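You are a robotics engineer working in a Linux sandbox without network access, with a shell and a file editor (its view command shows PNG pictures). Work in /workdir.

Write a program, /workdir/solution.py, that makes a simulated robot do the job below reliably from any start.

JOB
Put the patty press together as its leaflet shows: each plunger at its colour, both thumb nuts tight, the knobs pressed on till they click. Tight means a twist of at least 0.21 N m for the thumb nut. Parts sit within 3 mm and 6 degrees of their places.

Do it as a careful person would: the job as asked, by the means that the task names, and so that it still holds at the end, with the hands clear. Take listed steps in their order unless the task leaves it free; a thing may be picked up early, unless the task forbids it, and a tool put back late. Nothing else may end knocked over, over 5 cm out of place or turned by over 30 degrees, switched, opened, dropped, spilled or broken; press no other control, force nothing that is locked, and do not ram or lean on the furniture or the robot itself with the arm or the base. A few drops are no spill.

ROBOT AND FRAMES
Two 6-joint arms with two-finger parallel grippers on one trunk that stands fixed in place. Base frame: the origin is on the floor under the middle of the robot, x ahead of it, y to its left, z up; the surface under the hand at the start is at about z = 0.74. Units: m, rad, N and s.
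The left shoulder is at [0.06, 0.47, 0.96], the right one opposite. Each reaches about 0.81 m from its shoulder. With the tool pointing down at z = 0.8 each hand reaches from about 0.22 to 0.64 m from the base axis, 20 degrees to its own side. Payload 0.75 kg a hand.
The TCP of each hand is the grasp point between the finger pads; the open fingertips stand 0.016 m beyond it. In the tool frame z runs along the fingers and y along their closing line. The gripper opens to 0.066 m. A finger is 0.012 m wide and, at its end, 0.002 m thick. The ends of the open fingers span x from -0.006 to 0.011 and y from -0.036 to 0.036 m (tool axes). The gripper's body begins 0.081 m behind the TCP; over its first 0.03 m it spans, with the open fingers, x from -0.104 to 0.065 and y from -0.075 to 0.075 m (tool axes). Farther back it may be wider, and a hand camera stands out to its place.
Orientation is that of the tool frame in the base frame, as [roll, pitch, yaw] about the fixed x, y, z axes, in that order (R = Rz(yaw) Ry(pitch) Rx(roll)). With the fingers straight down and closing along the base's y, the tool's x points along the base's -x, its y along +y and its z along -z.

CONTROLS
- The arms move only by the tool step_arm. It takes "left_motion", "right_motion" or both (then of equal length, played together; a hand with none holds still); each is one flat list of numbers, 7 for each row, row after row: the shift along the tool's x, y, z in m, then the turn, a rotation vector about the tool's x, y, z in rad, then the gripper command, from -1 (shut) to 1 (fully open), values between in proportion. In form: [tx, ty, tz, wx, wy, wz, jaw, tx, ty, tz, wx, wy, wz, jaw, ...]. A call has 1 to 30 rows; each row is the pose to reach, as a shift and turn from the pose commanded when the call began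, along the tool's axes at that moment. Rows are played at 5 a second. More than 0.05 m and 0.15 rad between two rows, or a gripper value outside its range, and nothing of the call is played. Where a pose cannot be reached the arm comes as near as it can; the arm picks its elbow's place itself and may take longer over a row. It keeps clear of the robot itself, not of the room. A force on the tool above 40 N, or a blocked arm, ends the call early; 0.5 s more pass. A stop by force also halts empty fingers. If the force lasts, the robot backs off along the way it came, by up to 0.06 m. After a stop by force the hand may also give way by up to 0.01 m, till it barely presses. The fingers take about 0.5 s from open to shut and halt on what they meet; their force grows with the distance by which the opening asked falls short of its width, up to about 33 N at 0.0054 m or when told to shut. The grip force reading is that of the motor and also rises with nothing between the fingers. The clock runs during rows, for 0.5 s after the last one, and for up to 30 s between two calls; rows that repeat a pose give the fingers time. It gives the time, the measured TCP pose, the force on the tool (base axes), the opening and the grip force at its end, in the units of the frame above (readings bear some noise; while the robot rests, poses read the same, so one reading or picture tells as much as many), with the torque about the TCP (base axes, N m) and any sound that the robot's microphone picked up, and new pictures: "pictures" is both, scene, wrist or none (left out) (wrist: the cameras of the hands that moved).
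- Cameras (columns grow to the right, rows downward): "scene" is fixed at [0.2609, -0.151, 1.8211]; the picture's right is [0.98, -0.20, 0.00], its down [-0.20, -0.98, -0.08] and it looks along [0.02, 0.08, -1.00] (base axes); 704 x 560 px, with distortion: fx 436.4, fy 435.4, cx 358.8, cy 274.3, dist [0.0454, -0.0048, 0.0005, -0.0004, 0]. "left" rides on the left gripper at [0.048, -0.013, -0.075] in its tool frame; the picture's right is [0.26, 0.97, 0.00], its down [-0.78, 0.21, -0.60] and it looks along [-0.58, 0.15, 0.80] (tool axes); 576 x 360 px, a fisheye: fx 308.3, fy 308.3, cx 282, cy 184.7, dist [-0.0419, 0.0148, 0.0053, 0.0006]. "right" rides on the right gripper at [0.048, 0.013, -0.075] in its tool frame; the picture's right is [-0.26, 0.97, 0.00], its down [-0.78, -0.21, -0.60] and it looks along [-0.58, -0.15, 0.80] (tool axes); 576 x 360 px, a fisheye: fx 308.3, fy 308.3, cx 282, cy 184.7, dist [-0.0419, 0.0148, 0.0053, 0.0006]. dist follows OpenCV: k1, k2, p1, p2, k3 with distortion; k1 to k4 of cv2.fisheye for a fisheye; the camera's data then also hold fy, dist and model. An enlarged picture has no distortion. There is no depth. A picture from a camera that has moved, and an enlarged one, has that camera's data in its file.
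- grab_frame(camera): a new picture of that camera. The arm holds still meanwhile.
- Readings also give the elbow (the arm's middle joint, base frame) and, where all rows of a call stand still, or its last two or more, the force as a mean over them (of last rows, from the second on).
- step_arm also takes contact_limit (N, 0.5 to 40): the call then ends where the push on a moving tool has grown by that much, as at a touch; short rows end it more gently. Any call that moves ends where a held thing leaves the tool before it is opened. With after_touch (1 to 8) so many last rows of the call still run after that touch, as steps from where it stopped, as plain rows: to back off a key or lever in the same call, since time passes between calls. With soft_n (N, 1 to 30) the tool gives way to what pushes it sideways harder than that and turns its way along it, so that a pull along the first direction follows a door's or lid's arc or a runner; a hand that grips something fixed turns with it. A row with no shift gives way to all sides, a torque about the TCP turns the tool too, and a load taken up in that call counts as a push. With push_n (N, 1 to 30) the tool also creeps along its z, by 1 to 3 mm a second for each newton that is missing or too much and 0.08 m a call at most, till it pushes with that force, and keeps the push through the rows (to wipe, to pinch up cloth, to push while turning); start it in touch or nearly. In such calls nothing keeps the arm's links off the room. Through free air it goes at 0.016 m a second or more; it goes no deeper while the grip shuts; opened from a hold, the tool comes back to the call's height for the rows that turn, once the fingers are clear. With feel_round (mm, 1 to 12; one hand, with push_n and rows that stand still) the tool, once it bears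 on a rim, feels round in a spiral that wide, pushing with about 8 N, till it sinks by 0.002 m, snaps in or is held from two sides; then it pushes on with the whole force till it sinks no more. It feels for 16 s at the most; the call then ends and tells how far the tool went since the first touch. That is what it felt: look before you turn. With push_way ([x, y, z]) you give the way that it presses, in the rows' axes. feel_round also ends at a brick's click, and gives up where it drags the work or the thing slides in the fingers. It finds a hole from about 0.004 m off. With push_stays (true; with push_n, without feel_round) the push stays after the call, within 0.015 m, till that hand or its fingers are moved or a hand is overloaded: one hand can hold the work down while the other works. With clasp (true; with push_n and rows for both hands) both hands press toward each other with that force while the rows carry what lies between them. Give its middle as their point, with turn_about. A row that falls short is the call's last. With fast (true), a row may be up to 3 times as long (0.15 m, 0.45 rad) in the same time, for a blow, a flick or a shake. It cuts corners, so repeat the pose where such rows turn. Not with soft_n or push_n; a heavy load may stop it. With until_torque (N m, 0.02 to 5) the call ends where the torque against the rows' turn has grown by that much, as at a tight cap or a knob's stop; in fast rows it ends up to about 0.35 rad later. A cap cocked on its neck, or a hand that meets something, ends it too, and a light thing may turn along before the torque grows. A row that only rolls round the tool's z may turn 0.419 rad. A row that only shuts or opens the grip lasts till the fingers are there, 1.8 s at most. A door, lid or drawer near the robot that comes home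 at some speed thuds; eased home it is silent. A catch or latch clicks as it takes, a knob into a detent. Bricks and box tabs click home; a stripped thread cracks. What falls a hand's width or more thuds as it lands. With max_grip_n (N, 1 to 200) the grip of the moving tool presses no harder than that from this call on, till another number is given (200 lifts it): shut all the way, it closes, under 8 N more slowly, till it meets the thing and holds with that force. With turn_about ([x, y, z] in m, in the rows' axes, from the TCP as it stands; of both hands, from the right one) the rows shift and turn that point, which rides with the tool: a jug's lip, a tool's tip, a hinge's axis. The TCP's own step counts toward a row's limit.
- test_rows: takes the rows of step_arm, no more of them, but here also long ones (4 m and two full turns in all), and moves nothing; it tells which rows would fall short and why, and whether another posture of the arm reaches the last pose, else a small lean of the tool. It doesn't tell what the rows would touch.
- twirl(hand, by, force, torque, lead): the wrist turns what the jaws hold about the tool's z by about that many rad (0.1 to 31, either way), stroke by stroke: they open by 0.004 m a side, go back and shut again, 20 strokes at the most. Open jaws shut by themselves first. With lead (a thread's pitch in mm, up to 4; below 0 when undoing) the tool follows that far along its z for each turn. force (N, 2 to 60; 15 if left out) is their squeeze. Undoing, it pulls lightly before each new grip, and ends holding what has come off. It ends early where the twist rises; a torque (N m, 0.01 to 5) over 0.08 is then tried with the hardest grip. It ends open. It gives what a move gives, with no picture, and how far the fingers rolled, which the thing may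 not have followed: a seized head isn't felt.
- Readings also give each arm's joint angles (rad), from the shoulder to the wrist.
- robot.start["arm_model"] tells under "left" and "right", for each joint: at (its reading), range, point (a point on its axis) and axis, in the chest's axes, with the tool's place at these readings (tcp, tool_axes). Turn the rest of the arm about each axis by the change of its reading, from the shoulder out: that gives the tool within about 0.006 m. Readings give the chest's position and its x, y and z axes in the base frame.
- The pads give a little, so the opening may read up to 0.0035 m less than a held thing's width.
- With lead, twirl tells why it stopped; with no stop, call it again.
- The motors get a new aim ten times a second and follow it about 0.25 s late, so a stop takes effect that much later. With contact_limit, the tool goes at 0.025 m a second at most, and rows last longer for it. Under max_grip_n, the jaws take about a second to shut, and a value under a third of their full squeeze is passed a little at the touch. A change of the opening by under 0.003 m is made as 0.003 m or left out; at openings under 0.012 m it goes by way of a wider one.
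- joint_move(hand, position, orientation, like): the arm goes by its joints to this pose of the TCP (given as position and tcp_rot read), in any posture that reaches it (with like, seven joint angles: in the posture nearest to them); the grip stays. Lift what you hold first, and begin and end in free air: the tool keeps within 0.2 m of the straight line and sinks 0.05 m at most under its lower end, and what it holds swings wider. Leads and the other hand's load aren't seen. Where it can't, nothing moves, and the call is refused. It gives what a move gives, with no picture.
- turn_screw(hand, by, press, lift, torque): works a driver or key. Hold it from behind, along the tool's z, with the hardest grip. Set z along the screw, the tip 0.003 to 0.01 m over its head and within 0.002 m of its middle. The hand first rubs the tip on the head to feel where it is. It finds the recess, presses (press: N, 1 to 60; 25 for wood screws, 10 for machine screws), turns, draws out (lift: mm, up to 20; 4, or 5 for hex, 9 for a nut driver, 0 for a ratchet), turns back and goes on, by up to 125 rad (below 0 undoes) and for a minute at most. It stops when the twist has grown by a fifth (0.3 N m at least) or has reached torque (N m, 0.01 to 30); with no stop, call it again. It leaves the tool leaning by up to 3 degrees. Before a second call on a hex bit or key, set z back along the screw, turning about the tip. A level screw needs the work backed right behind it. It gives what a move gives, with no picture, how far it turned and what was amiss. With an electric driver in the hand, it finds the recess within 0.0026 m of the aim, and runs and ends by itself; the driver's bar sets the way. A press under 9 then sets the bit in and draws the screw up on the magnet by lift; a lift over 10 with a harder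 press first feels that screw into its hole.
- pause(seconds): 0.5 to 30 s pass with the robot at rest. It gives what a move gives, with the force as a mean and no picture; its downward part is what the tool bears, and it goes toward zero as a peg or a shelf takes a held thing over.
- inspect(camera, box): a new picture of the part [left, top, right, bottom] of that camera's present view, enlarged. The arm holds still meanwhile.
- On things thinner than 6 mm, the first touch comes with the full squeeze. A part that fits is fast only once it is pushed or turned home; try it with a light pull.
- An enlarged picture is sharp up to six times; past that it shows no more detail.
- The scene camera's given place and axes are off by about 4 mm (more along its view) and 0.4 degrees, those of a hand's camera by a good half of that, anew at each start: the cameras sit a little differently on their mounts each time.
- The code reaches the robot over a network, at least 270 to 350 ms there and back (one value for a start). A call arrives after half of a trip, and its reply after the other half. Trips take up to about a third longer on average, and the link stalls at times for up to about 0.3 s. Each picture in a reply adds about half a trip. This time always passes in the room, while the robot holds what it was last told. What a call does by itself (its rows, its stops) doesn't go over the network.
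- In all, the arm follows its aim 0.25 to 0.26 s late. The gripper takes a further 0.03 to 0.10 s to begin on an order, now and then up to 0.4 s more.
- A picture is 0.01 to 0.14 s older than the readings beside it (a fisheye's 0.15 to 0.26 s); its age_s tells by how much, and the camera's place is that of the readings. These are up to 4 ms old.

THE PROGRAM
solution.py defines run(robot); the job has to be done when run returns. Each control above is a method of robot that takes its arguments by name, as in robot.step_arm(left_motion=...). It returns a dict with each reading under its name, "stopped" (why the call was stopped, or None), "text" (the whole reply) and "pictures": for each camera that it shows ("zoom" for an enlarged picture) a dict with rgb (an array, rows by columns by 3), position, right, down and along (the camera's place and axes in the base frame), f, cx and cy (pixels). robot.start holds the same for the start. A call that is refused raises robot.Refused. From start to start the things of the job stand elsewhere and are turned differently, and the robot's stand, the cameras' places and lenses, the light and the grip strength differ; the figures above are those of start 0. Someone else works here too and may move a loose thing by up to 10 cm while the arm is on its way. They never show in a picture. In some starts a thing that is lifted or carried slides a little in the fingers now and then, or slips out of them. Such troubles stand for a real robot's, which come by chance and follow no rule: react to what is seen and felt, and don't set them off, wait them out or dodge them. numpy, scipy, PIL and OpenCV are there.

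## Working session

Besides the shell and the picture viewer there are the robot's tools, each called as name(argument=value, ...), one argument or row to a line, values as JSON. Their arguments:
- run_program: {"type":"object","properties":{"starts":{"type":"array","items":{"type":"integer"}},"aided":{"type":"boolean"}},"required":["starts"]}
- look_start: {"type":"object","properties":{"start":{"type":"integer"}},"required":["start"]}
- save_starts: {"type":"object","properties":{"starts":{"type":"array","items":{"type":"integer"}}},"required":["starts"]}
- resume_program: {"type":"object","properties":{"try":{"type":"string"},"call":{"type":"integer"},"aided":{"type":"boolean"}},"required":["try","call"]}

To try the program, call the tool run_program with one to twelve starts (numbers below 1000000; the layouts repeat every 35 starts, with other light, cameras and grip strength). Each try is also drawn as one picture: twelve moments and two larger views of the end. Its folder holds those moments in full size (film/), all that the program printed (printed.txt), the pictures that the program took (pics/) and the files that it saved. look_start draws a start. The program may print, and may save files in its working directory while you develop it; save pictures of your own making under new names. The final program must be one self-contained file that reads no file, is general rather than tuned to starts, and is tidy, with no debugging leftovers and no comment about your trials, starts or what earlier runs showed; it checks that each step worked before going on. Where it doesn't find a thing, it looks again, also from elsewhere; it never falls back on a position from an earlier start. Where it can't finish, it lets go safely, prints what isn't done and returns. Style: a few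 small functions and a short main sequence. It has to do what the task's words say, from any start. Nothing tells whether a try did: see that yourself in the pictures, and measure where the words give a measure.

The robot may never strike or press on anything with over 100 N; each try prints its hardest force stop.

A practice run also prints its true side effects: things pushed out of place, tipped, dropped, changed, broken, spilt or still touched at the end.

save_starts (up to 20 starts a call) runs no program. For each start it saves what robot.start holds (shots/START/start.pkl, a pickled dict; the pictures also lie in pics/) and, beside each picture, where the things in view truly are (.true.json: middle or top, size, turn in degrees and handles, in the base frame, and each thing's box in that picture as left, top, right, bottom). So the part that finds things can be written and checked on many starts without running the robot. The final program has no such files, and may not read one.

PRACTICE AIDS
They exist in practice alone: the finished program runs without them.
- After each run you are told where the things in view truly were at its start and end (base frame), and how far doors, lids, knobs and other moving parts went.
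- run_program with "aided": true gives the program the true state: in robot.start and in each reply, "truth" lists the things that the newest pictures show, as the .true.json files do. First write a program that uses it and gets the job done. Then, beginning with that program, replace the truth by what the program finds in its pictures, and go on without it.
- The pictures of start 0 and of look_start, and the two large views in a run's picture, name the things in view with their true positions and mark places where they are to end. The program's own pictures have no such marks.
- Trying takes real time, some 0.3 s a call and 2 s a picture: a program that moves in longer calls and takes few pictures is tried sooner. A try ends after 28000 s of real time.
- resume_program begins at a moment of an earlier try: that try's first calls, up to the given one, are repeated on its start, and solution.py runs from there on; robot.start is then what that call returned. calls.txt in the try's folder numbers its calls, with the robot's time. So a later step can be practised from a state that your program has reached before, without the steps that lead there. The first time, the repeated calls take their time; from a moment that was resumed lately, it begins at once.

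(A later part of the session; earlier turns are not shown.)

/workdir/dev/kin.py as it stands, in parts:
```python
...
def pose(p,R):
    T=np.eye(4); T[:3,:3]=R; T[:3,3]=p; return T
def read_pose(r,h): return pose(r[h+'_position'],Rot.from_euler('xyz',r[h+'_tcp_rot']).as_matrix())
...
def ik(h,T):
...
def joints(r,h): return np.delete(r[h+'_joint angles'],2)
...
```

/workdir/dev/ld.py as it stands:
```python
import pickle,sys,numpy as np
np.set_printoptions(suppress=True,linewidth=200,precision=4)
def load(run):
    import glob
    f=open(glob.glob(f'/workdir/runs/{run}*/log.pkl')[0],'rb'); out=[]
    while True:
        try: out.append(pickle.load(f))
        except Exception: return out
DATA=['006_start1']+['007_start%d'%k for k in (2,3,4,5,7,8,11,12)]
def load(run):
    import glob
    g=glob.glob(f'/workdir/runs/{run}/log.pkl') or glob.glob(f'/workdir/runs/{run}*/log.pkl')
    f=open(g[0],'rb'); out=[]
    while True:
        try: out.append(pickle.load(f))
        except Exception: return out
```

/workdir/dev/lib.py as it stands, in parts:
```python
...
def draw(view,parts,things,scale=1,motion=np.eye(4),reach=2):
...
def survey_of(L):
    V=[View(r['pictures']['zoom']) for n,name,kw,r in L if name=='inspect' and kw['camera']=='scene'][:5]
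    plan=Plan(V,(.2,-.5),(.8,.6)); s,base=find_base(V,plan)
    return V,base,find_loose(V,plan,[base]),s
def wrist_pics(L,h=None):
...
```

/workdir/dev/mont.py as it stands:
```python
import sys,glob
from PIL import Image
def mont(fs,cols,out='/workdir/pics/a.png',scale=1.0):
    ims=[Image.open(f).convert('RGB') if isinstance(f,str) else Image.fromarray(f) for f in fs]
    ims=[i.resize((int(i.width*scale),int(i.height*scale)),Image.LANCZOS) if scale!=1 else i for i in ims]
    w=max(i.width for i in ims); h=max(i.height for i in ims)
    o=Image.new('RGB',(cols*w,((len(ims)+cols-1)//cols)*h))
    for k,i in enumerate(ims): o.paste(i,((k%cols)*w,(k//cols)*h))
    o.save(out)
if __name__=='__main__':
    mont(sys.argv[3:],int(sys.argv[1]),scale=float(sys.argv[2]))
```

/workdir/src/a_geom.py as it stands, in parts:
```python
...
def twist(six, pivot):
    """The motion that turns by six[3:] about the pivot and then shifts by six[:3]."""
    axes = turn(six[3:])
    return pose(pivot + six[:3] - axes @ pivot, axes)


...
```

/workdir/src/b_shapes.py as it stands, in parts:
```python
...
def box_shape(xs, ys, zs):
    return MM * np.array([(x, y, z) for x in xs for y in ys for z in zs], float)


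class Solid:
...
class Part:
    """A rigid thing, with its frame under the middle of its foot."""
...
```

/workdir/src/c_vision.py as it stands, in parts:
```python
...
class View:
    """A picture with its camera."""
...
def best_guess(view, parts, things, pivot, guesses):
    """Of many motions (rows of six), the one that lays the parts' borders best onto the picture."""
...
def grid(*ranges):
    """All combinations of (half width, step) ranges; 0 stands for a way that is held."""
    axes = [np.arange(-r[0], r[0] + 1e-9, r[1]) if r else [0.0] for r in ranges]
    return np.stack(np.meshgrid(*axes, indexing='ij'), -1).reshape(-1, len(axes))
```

View /workdir/pics/a.png

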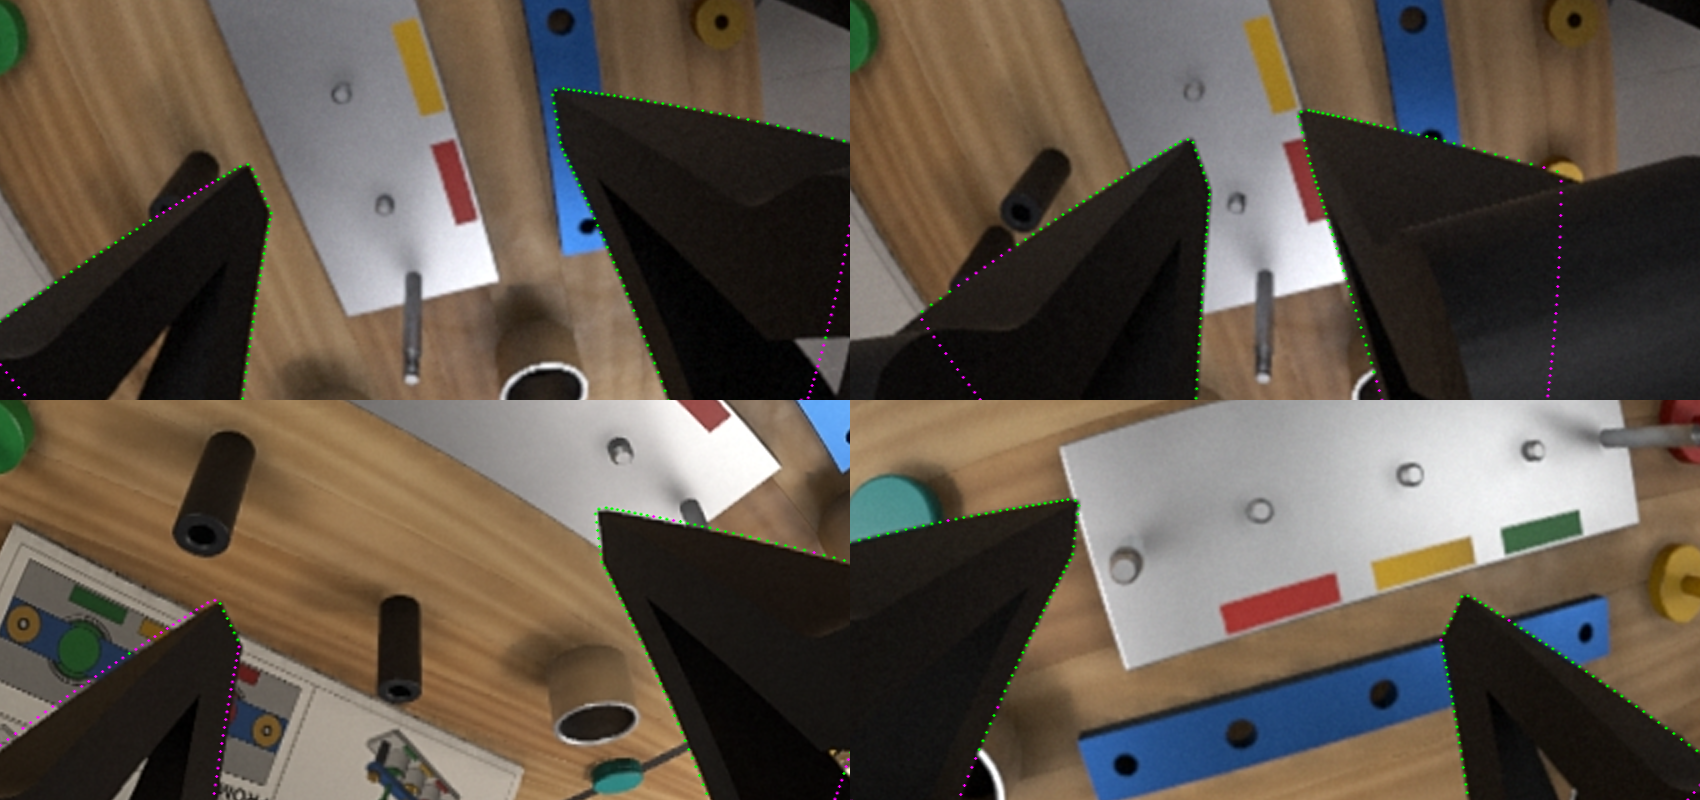

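```bash
cd /workdir/dev; ls ../src .
cat > t_loc.py <<'EOF'
exec(open('lib.py').read())
from kin import read_pose,joints,fk,ik
import pickle,time
FING=np.r_[box_shape((-2.6,7.3),(0.2,2.0),(16.9,)),box_shape((-19.5,16.4),(4.9,23.3),(-30,))]
CARR=np.r_[box_shape((-19.5,18),(4,48),(-27,)),box_shape((-30,24),(4,48),(-70,))]
SOLIDS['finger']=[Solid(FING),Solid(CARR)]
def fingers(T,w): return [Part('finger','black',T@np.diag([1,s,1,1])@pose([0,w/2,0])) for s in (1,-1)]
out=[];ims=[]
for run in DATA:
    L=load(run); V,base,parts,s=survey_of(L); parts=parts+[base]
    for i,(h,p,r,n) in enumerate(wrist_pics(L)[2:]):
        v=View(p); T=read_pose(r,h); th=parts+fingers(T,r[h+'_width']); t=time.time()
        six=best_guess(v,parts,th,v.eye,grid(0,0,0,*[(8*DEG,1.33*DEG)]*3))
        M=twist(six,v.eye); M0=np.eye(4)
        for reaches in ((14,8,5),(4,2,2)):
            v.frame=inv(M)@v.frame; T=inv(M)@T; th=parts+fingers(T,r[h+'_width'])
            f=Fit([v],parts,th,v.eye.copy(),[.02]*3+[.05]*3,reaches); M=f.motion
        v.frame=inv(M)@v.frame; T=inv(M)@T
        R=read_pose(r,h); g=gap(R,T); sup=(f.support*f.seen).sum()/f.seen.sum()
        out.append((run,h,R,T,sup,f.doubt,joints(r,h)))
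        if run in DATA[:2]: print(run,h,i,'mm',(g[:3]*1e3).round(1),'deg',(g[3:]/DEG).round(2),'dq',((ik(h,T)-ik(h,R))*1e3).round(0),'sup',round(sup,2),f.seen.sum(),(f.doubt*1e3).round(1),round(time.time()-t,1))
        if run==DATA[0] and i in (1,2,4,5,10,12): ims.append(draw(v,parts,parts+fingers(T,r[h+'_width'])))
pickle.dump(out,open('loc.pkl','wb')); mont(ims,3)
print([round(o[4],2) for o in out])
EOF
time python3 t_loc.py
```

```text
.:
e1.py
e2.py
e3.py
kin.py
ld.py
lib.py
mont.py
rec.py
t_col.py
t_fing.py
t_fing2.py
t_sv.py

../src:
a_geom.py
b_shapes.py
c_vision.py
d_survey.py
006_start1 right 0 mm [ 3.2 -5.4 -3. ] deg [-4.52 -1.32  3.68] dq [ 23.  19. -13. -77.  27. -28.] sup 0.84 528 [0.6 0.5 0.4 1.4 1.8 0.7] 0.2
006_start1 right 1 mm [ 0.2 -1.3 -5.5] deg [-4.51 -2.26  4.15] dq [ 25.  20. -17. -78.  27. -28.] sup 0.83 630 [0.4 0.4 0.3 1.  1.7 0.7] 0.2
006_start1 right 2 mm [-1.5 -0.4 -6.1] deg [-4.81 -2.17  3.91] dq [ 24.  21. -21. -80.  33. -24.] sup 0.82 466 [0.4 0.4 0.2 1.1 1.3 1. ] 0.2
006_start1 right 3 mm [ 3.1 -2.3 -4.8] deg [-5.13 -1.91  4.11] dq [ 15.  30. -44. -75.  53. -40.] sup 0.72 590 [0.3 0.4 0.4 1.4 1.2 0.6] 0.2
006_start1 right 4 mm [ 5.1  0.3 -3.8] deg [-5.06 -2.    3.93] dq [ 16.  40. -64. -77.  61. -35.] sup 0.72 786 [0.4 0.3 0.2 1.  1.4 0.5] 0.2
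006_start1 right 5 mm [ 4.1  1.3 -2.8] deg [-5.57 -0.15  4.11] dq [ 27.  40. -63. -88.  62. -19.] sup 0.65 462 [0.4 0.3 0.4 1.3 1.6 0.8] 0.2
006_start1 right 6 mm [ 7.1 -3.7 -1.9] deg [-4.8  -0.91  4.35] dq [ 20.  35. -45. -83.  47. -25.] sup 0.61 389 [0.7 0.6 0.5 2.2 3.  1.2] 0.2
006_start1 right 7 mm [ 4.2 -6.1 -1.5] deg [-4.76 -0.97  4.45] dq [ 20.  23. -27. -83.  40. -27.] sup 0.59 695 [0.4 0.3 0.3 1.5 1.3 0.6] 0.3
006_start1 left 8 mm [-0.3 -3.5 -1.4] deg [ 0.29 -2.57 -2.61] dq [ 25. -13.  22. -34. -40. -13.] sup 0.85 423 [0.8 0.6 0.7 1.7 2.5 0.8] 0.2
006_start1 left 9 mm [-2.6 -4.5 -0.3] deg [-0.05 -3.06 -2.89] dq [ 21. -16.  33. -35. -55. -18.] sup 0.82 537 [0.4 0.4 0.4 1.1 1.9 0.7] 0.2
006_start1 left 10 mm [-3.4 -6.2  1.7] deg [ 0.45 -2.97 -2.74] dq [ 23. -13.  24. -40. -43. -13.] sup 0.85 474 [0.4 0.5 0.3 1.2 1.6 1. ] 0.2
006_start1 left 11 mm [-2.  -4.8  2.3] deg [ 0.5  -2.85 -2.8 ] dq [ 18. -12.  21. -35. -38. -21.] sup 0.75 657 [0.4 0.4 0.4 1.5 1.5 0.7] 0.3
006_start1 left 12 mm [-2.1 -5.4  1.5] deg [ 0.38 -3.05 -2.66] dq [ 20. -12.  25. -39. -46. -15.] sup 0.73 700 [0.5 0.3 0.2 1.1 1.8 0.4] 0.3
006_start1 left 13 mm [-0.3 -4.   0.8] deg [ 1.47 -2.52 -2.84] dq [ 19. -14.  26. -40. -42. -16.] sup 0.74 440 [0.5 0.3 0.4 1.3 1.9 0.7] 0.2
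006_start1 left 14 mm [ 0.6 -4.8  2.8] deg [ 1.15 -2.71 -3.22] dq [ 29. -10.   6. -48. -22.  -7.] sup 0.64 383 [1.1 0.7 0.8 3.1 5.4 1.1] 0.2
006_start1 left 15 mm [ 0.1 -3.  -0.3] deg [ 0.5  -2.32 -3.06] dq [ 21. -11.  18. -34. -35. -18.] sup 0.69 640 [0.4 0.3 0.4 1.3 1.6 0.6] 0.3
007_start2 right 0 mm [-9.2  9.   0.2] deg [ 0.99 -0.08 -2.91] dq [ 28. -16.  18.  15. -14.  75.] sup 0.83 480 [0.7 0.7 0.6 2.  2.1 1. ] 0.2
007_start2 right 1 mm [-8.5  8.7  1.8] deg [ 1.59  0.71 -2.97] dq [ 21. -10.  11.  10.  -9.  72.] sup 0.85 513 [0.6 0.4 0.5 1.3 2.4 0.7] 0.2
007_start2 right 2 mm [-10.9   7.7   0.1] deg [ 2.   -0.24 -2.96] dq [ 24. -27.  53.  -7. -50.  85.] sup 0.84 362 [0.6 0.5 0.5 1.6 2.6 1.2] 0.1
007_start2 right 3 mm [-6.   7.9  3.1] deg [ 1.59  0.79 -2.74] dq [16. -6.  2.  6. -1. 66.] sup 0.76 557 [0.4 0.4 0.4 1.4 1.6 0.7] 0.2
007_start2 right 4 mm [-6.   9.   2.6] deg [ 1.66  0.86 -2.81] dq [17. -4. -1.  7. -2. 69.] sup 0.73 590 [0.5 0.4 0.3 1.4 2.1 0.6] 0.2
007_start2 right 5 mm [-8.8  8.5  1.1] deg [ 1.53 -0.13 -3.02] dq [ 20. -25.  39.   5. -26.  73.] sup 0.7 592 [0.4 0.2 0.3 1.  1.4 0.6] 0.2
007_start2 right 6 mm [-6.7 10.1  0.9] deg [ 0.79  0.42 -3.26] dq [22. -4.  3. 19.  0. 71.] sup 0.65 399 [0.6 0.5 0.4 1.9 2.8 0.8] 0.2
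007_start2 right 7 mm [-7.7  8.5  0.9] deg [ 0.88  0.1  -3.03] dq [ 21. -12.  14.  17.  -9.  66.] sup 0.69 690 [0.5 0.2 0.4 1.  1.6 0.6] 0.3
007_start2 left 8 mm [-4.9 11.7  3.4] deg [-0.37  2.53  2.56] dq [-29. -23.  23.  36.  27.  11.] sup 0.81 522 [0.8 0.6 0.8 1.7 2.9 0.7] 0.2
007_start2 left 9 mm [-6.  13.4  0.7] deg [-1.06  2.74  2.37] dq [-23. -43.  70.  44.  -7.  13.] sup 0.81 552 [0.5 0.4 0.3 1.1 1.9 0.6] 0.2
007_start2 left 10 mm [-4.8 12.1  1. ] deg [-1.06  2.69  2.36] dq [-20. -51.  88.  39. -17.  21.] sup 0.74 418 [0.6 0.5 0.4 1.5 2.7 1. ] 0.2
007_start2 left 11 mm [-2.3  8.9  3.1] deg [-0.9   2.94  2.09] dq [-19. -21.  24.  41.  23.  17.] sup 0.67 630 [0.5 0.4 0.4 1.4 2.  0.7] 0.3
007_start2 left 12 mm [-4.7 10.3  1.3] deg [-1.52  3.06  2.12] dq [-21. -44.  74.  52. -11.  13.] sup 0.65 758 [0.5 0.3 0.3 1.  1.8 0.6] 0.3
007_start2 left 13 mm [-7.5  8.6  0.2] deg [-1.73  1.89  2.68] dq [-20. -29.  49.  40.  -5.  16.] sup 0.72 548 [0.4 0.2 0.3 1.  1.5 0.6] 0.2
007_start2 left 14 mm [-6.6  8.9  2.9] deg [-0.78  2.21  2.79] dq [-22. -25.  31.  38.  14.  14.] sup 0.65 305 [1.2 0.5 0.6 2.1 5.8 1. ] 0.1
007_start2 left 15 mm [-5.6  9.6  2.1] deg [-0.72  1.99  2.89] dq [-23. -25.  33.  35.   9.  15.] sup 0.64 603 [0.4 0.2 0.4 1.1 1.6 0.6] 0.2
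[np.float64(0.84), np.float64(0.83), np.float64(0.82), np.float64(0.72), np.float64(0.72), np.float64(0.65), np.float64(0.61), np.float64(0.59), np.float64(0.85), np.float64(0.82), np.float64(0.85), np.float64(0.75), np.float64(0.73), np.float64(0.74), np.float64(0.64), np.float64(0.69), np.float64(0.83), np.float64(0.85), np.float64(0.84), np.float64(0.76), np.float64(0.73), np.float64(0.7), np.float64(0.65), np.float64(0.69), np.float64(0.81), np.float64(0.81), np.float64(0.74), np.float64(0.67), np.float64(0.65), np.float64(0.72), np.float64(0.65), np.float64(0.64), np.float64(0.8), np.float64(0.85), np.float64(0.77), np.float64(0.76), np.float64(0.72), np.float64(0.71), np.float64(0.69), np.float64(0.66), np.float64(0.84), np.float64(0.81), np.float64(0.78), np.float64(0.74), np.float64(0.75), np.float64(0.78), np.float64(0.71), np.float64(0.74), np.float64(0.7), np.float64(0.87), np.float64(0.76), np.float64(0.75), np.float64(0.73), np.float64(0.62), np.float64(0.63), np.float64(0.77), np.float64(0.76), np.float64(0.75), np.float64(0.7), np.float64(0.74), np.float64(0.73), np.float64(0.69), np.float64(0.92), np.float64(0.78), np.float64(0.72), np.float64(0.83), np.float64(0.74), np.float64(0.68), np.float64(0.66), np.float64(0.66), np.float64(0.52), np.float64(0.6), np.float64(0.8), np.float64(0.79), np.float64(0.72), np.float64(0.72), np.float64(0.72), np.float64(0.74), np.float64(0.61), np.float64(0.61), np.float64(0.72), np.float64(0.83), np.float64(0.77), np.float64(0.68), np.float64(0.72), np.float64(0.59), np.float64(0.24), np.float64(0.69), np.float64(0.73), np.float64(0.85), np.float64(0.86), np.float64(0.74), np.float64(0.74), np.float64(0.71), np.float64(0.67), np.float64(0.71), np.float64(0.8), np.float64(0.88), np.float64(0.89), np.float64(0.71), np.float64(0.77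), np.float64(0.73), np.float64(0.71), np.float64(0.74), np.float64(0.8), np.float64(0.83), np.float64(0.77), np.float64(0.75), np.float64(0.73), np.float64(0.79), np.float64(0.73), np.float64(0.65), np.float64(0.8), np.float64(0.84), np.float64(0.73), np.float64(0.7), np.float64(0.7), np.float64(0.59), np.float64(0.72), np.float64(0.62), np.float64(0.76), np.float64(0.83), np.float64(0.77), np.float64(0.73), np.float64(0.71), np.float64(0.68), np.float64(0.68), np.float64(0.67), np.float64(0.8), np.float64(0.81), np.float64(0.88), np.float64(0.76), np.float64(0.72), np.float64(0.77), np.float64(0.72), np.float64(0.7), np.float64(0.75), np.float64(0.9), np.float64(0.83), np.float64(0.77), np.float64(0.74), np.float64(0.69), np.float64(0.72), np.float64(0.75)]
real	1m3.911s
user	1m1.851s
sys	0m2.403s
```

View /workdir/pics/a.png

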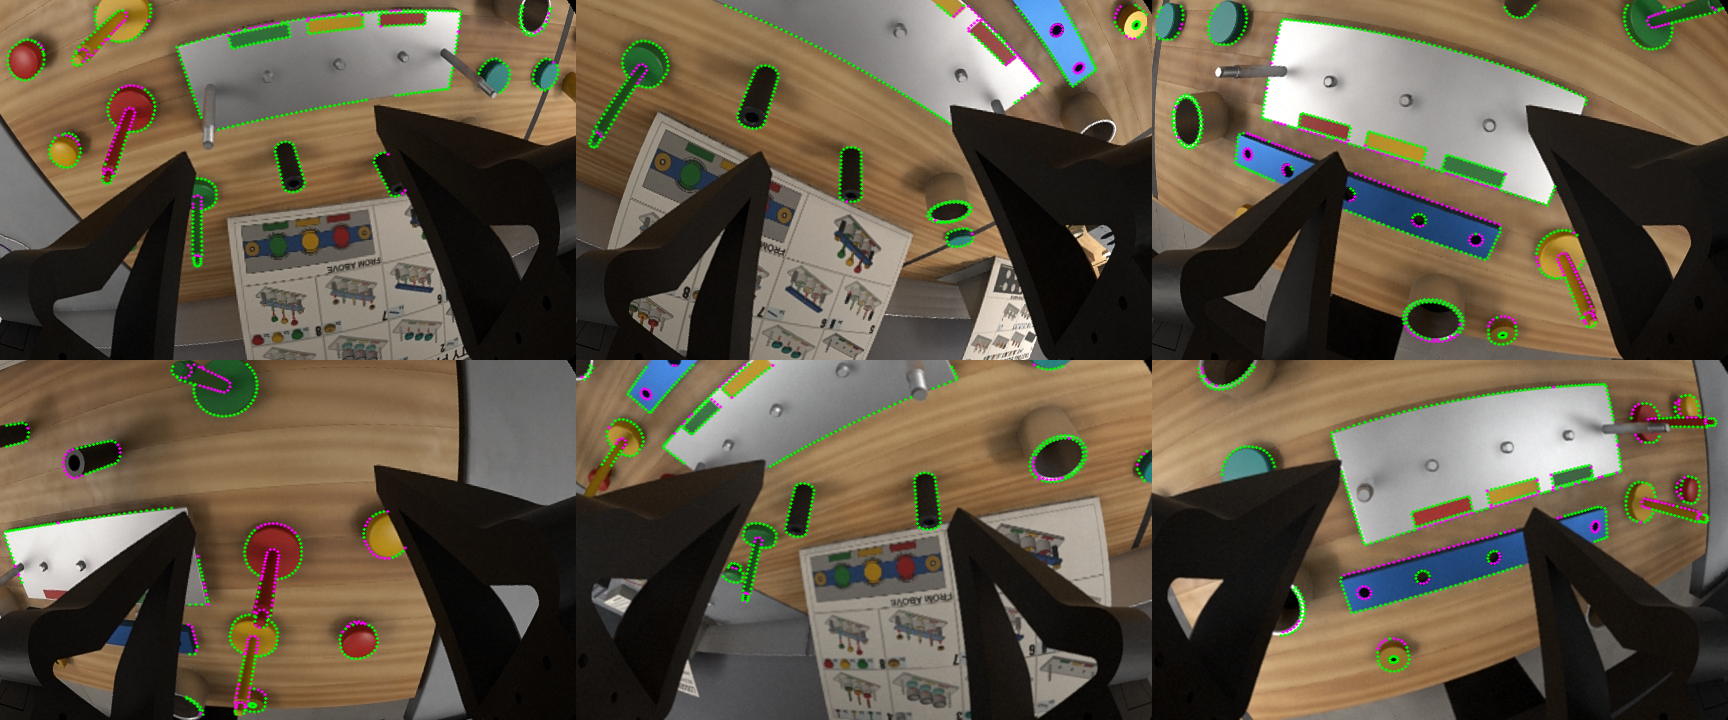

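```bash
cd /workdir && ls -la . src dev && cat src/a_geom.py src/b_shapes.py
```

```text
.:
total 44
drwxr-xr-x  8 agent agent 4096 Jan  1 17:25 .
drwxr-xr-x 22 root  root  4096 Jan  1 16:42 ..
drwxr-xr-x  2 agent agent 4096 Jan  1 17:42 dev
drwxr-xr-x  2 agent agent 4096 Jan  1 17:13 pics
drwxr-xr-x 15 agent agent 4096 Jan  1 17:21 runs
drwxr-xr-x 22 agent agent 4096 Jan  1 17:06 shots
-rw-r--r--  1 agent agent 5452 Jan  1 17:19 solution.py
drwxr-xr-x  2 agent agent 4096 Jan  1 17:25 src
drwxr-xr-x  3 agent agent 4096 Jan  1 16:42 start0

dev:
total 132
drwxr-xr-x 2 agent agent  4096 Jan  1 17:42 .
drwxr-xr-x 8 agent agent  4096 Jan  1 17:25 ..
-rw-r--r-- 1 agent agent  1453 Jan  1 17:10 e1.py
-rw-r--r-- 1 agent agent  2517 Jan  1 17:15 e2.py
-rw-r--r-- 1 agent agent  1203 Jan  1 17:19 e3.py
-rw-r--r-- 1 agent agent  3605 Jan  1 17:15 kin.py
-rw-r--r-- 1 agent agent   601 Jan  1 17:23 ld.py
-rw-r--r-- 1 agent agent  1240 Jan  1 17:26 lib.py
-rw-r--r-- 1 agent agent 73683 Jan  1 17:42 loc.pkl
-rw-r--r-- 1 agent agent   591 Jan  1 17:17 mont.py
-rw-r--r-- 1 agent agent   644 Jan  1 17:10 rec.py
-rw-r--r-- 1 agent agent  2332 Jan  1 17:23 t_col.py
-rw-r--r-- 1 agent agent   926 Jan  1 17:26 t_fing.py
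-rw-r--r-- 1 agent agent  2385 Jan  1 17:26 t_fing2.py
-rw-r--r-- 1 agent agent  1550 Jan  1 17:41 t_loc.py
-rw-r--r-- 1 agent agent  1044 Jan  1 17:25 t_sv.py

src:
total 36
drwxr-xr-x 2 agent agent  4096 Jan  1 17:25 .
drwxr-xr-x 8 agent agent  4096 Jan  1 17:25 ..
-rw-r--r-- 1 agent agent  1497 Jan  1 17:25 a_geom.py
-rw-r--r-- 1 agent agent  3654 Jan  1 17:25 b_shapes.py
-rw-r--r-- 1 agent agent 10651 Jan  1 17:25 c_vision.py
-rw-r--r-- 1 agent agent  5829 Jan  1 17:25 d_survey.py
"""Assembles the patty press as its leaflet shows.

The scene camera maps the parts. Each hand finds its own true pose by fitting that map to its camera's
pictures, and is steered joint by joint with its sag and friction allowed for.
"""
import cv2
import numpy as np
from scipy.spatial import ConvexHull
from scipy.spatial.transform import Rotation

MM, DEG = 1e-3, np.pi / 180
TABLE = 0.74
UP = np.array([0.0, 0.0, 1.0])
inv, norm = np.linalg.inv, np.linalg.norm


class Failed(Exception):
    """A step that could not be done."""


# ---------------------------------------------------------------- poses

def turn(vector):
    return Rotation.from_rotvec(vector).as_matrix()


def turn_of(matrix):
    return Rotation.from_matrix(matrix).as_rotvec()


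def pose(position=(0, 0, 0), axes=np.eye(3)):
    result = np.eye(4)
    result[:3, :3], result[:3, 3] = axes, position
    return result


def carry(frame, points):
    return np.asarray(points, float) @ frame[:3, :3].T + frame[:3, 3]


def shifted(frame, by):
    return pose(by) @ frame


def twist(six, pivot):
    """The motion that turns by six[3:] about the pivot and then shifts by six[:3]."""
    axes = turn(six[3:])
    return pose(pivot + six[:3] - axes @ pivot, axes)


def gap(start, end):
    """The shift and the turn from one pose to another, in the base's axes."""
    return np.r_[end[:3, 3] - start[:3, 3], turn_of(end[:3, :3] @ start[:3, :3].T)]


def tilt_of(frame):
    return np.arccos(np.clip(frame[2, 2], -1, 1))


# ---------------------------------------------------------------- shapes (given in mm)

def round_shape(*profile, at=0.0, sides=40):
    """The corners of a convex turned shape, from (radius, height) pairs."""
    angle = np.arange(sides) * 2 * np.pi / sides
    return MM * np.concatenate([np.c_[r * np.cos(angle), at + r * np.sin(angle), z + 0 * angle] for r, z in profile])


def box_shape(xs, ys, zs):
    return MM * np.array([(x, y, z) for x in xs for y in ys for z in zs], float)


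class Solid:
    def __init__(self, corners):
        self.corners = corners
        self.planes = np.unique(ConvexHull(corners).equations.round(7), axis=0)
        self.middle = corners.mean(0)
        self.reach = norm(corners - self.middle, axis=1).max()

    def blocks(self, eye, points, margin):
        """Which lines of sight, ending a little short of their points, pass through the solid grown by margin."""
        rays = points - eye
        length = norm(rays, axis=1)
        hit = norm(np.cross(rays, self.middle - eye), axis=1) < (self.reach + 2 * abs(margin)) * length
        slope = rays[hit] @ self.planes[:, :3].T
        with np.errstate(divide='ignore', invalid='ignore'):
            cut = (margin - self.planes[:, 3] - self.planes[:, :3] @ eye) / slope
        enter = np.where(slope < 0, cut, 0).max(1, initial=0)
        leave = np.where(slope >= 0, cut, 1).min(1, initial=1)
        hit[hit] = enter < np.minimum(leave, 1 - max(0, 3 * margin) / length[hit])
        return hit


PLATE, PEG_TOP, POST_TOP = 12, 21, 96
PEGS, POSTS = (66, 0, -66), (118.5, -118.5)
COLOURS = ('red', 'yellow', 'green')
BODIES = {
    'disc': [round_shape((23.5, 0), (23.5, 13.5), (22, 15))],
    'ring': [round_shape((28, 0), (28, 42))],
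    'plunger': [round_shape((22, 0), (23.5, 1.5), (23.5, 12)), round_shape((5, 12), (5, 94), sides=16),
                round_shape((3.5, 94), (3.5, 102.5), (2, 104), sides=16)],
    'spacer': [round_shape((11, 0), (11, 55), sides=24)],
    'bar': [box_shape((-16, 16), (-135, 135), (0, 12))],
    'nut': [round_shape((15, 0), (15, 15))],
    'knob': [round_shape((11, 0), (11, 12), sides=24), round_shape((18, 12), (18, 23), (17, 25), (14, 26))],
    'base': [box_shape((-47.5, 47.5), (-135, 135), (0, PLATE))]
    + [round_shape((5, PLATE), (5, POST_TOP), at=y, sides=12) for y in POSTS]
    + [round_shape((5, PLATE), (5, PEG_TOP), at=y, sides=12) for y in PEGS],
}
SOLIDS = {kind: [Solid(corners) for corners in shapes] for kind, shapes in BODIES.items()}
FACES = {
    'ring': [(round_shape((28, 42)), 'grey'), (round_shape((25, 42)), '-grey')],
    'nut': [(round_shape((4, 15), sides=20), 'hole')],
    'bar': [(round_shape((6, 12), at=y, sides=20), '-blue') for y in PEGS + POSTS],
    'base': [(box_shape((-47.5, 47.5), (-135, 135), (PLATE,)), 'grey')],
}


class Part:
    """A rigid thing, with its frame under the middle of its foot."""

    def __init__(self, kind, tone, frame, labels=()):
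        self.kind, self.tone, self.frame, self.labels = kind, tone, frame, labels
        self.solids = SOLIDS[kind]
        self.fitted = False

    def __str__(self):
        return f'{self.tone} {self.kind}' if self.tone in COLOURS else self.kind

    @property
    def place(self):
        return self.frame[:3, 3]

    def outlines(self):
        """Convex shapes whose borders show in a picture, each with the tone inside it."""
        shapes = [] if self.tone == 'grey' else [(solid.corners, self.tone) for solid in self.solids]
        labels = [(box_shape((-45.5, -32.8), (y - 25, y + 25), (PLATE,)), tone) for y, tone in zip(PEGS, self.labels)]
        return shapes + FACES.get(self.kind, []) + labels
```

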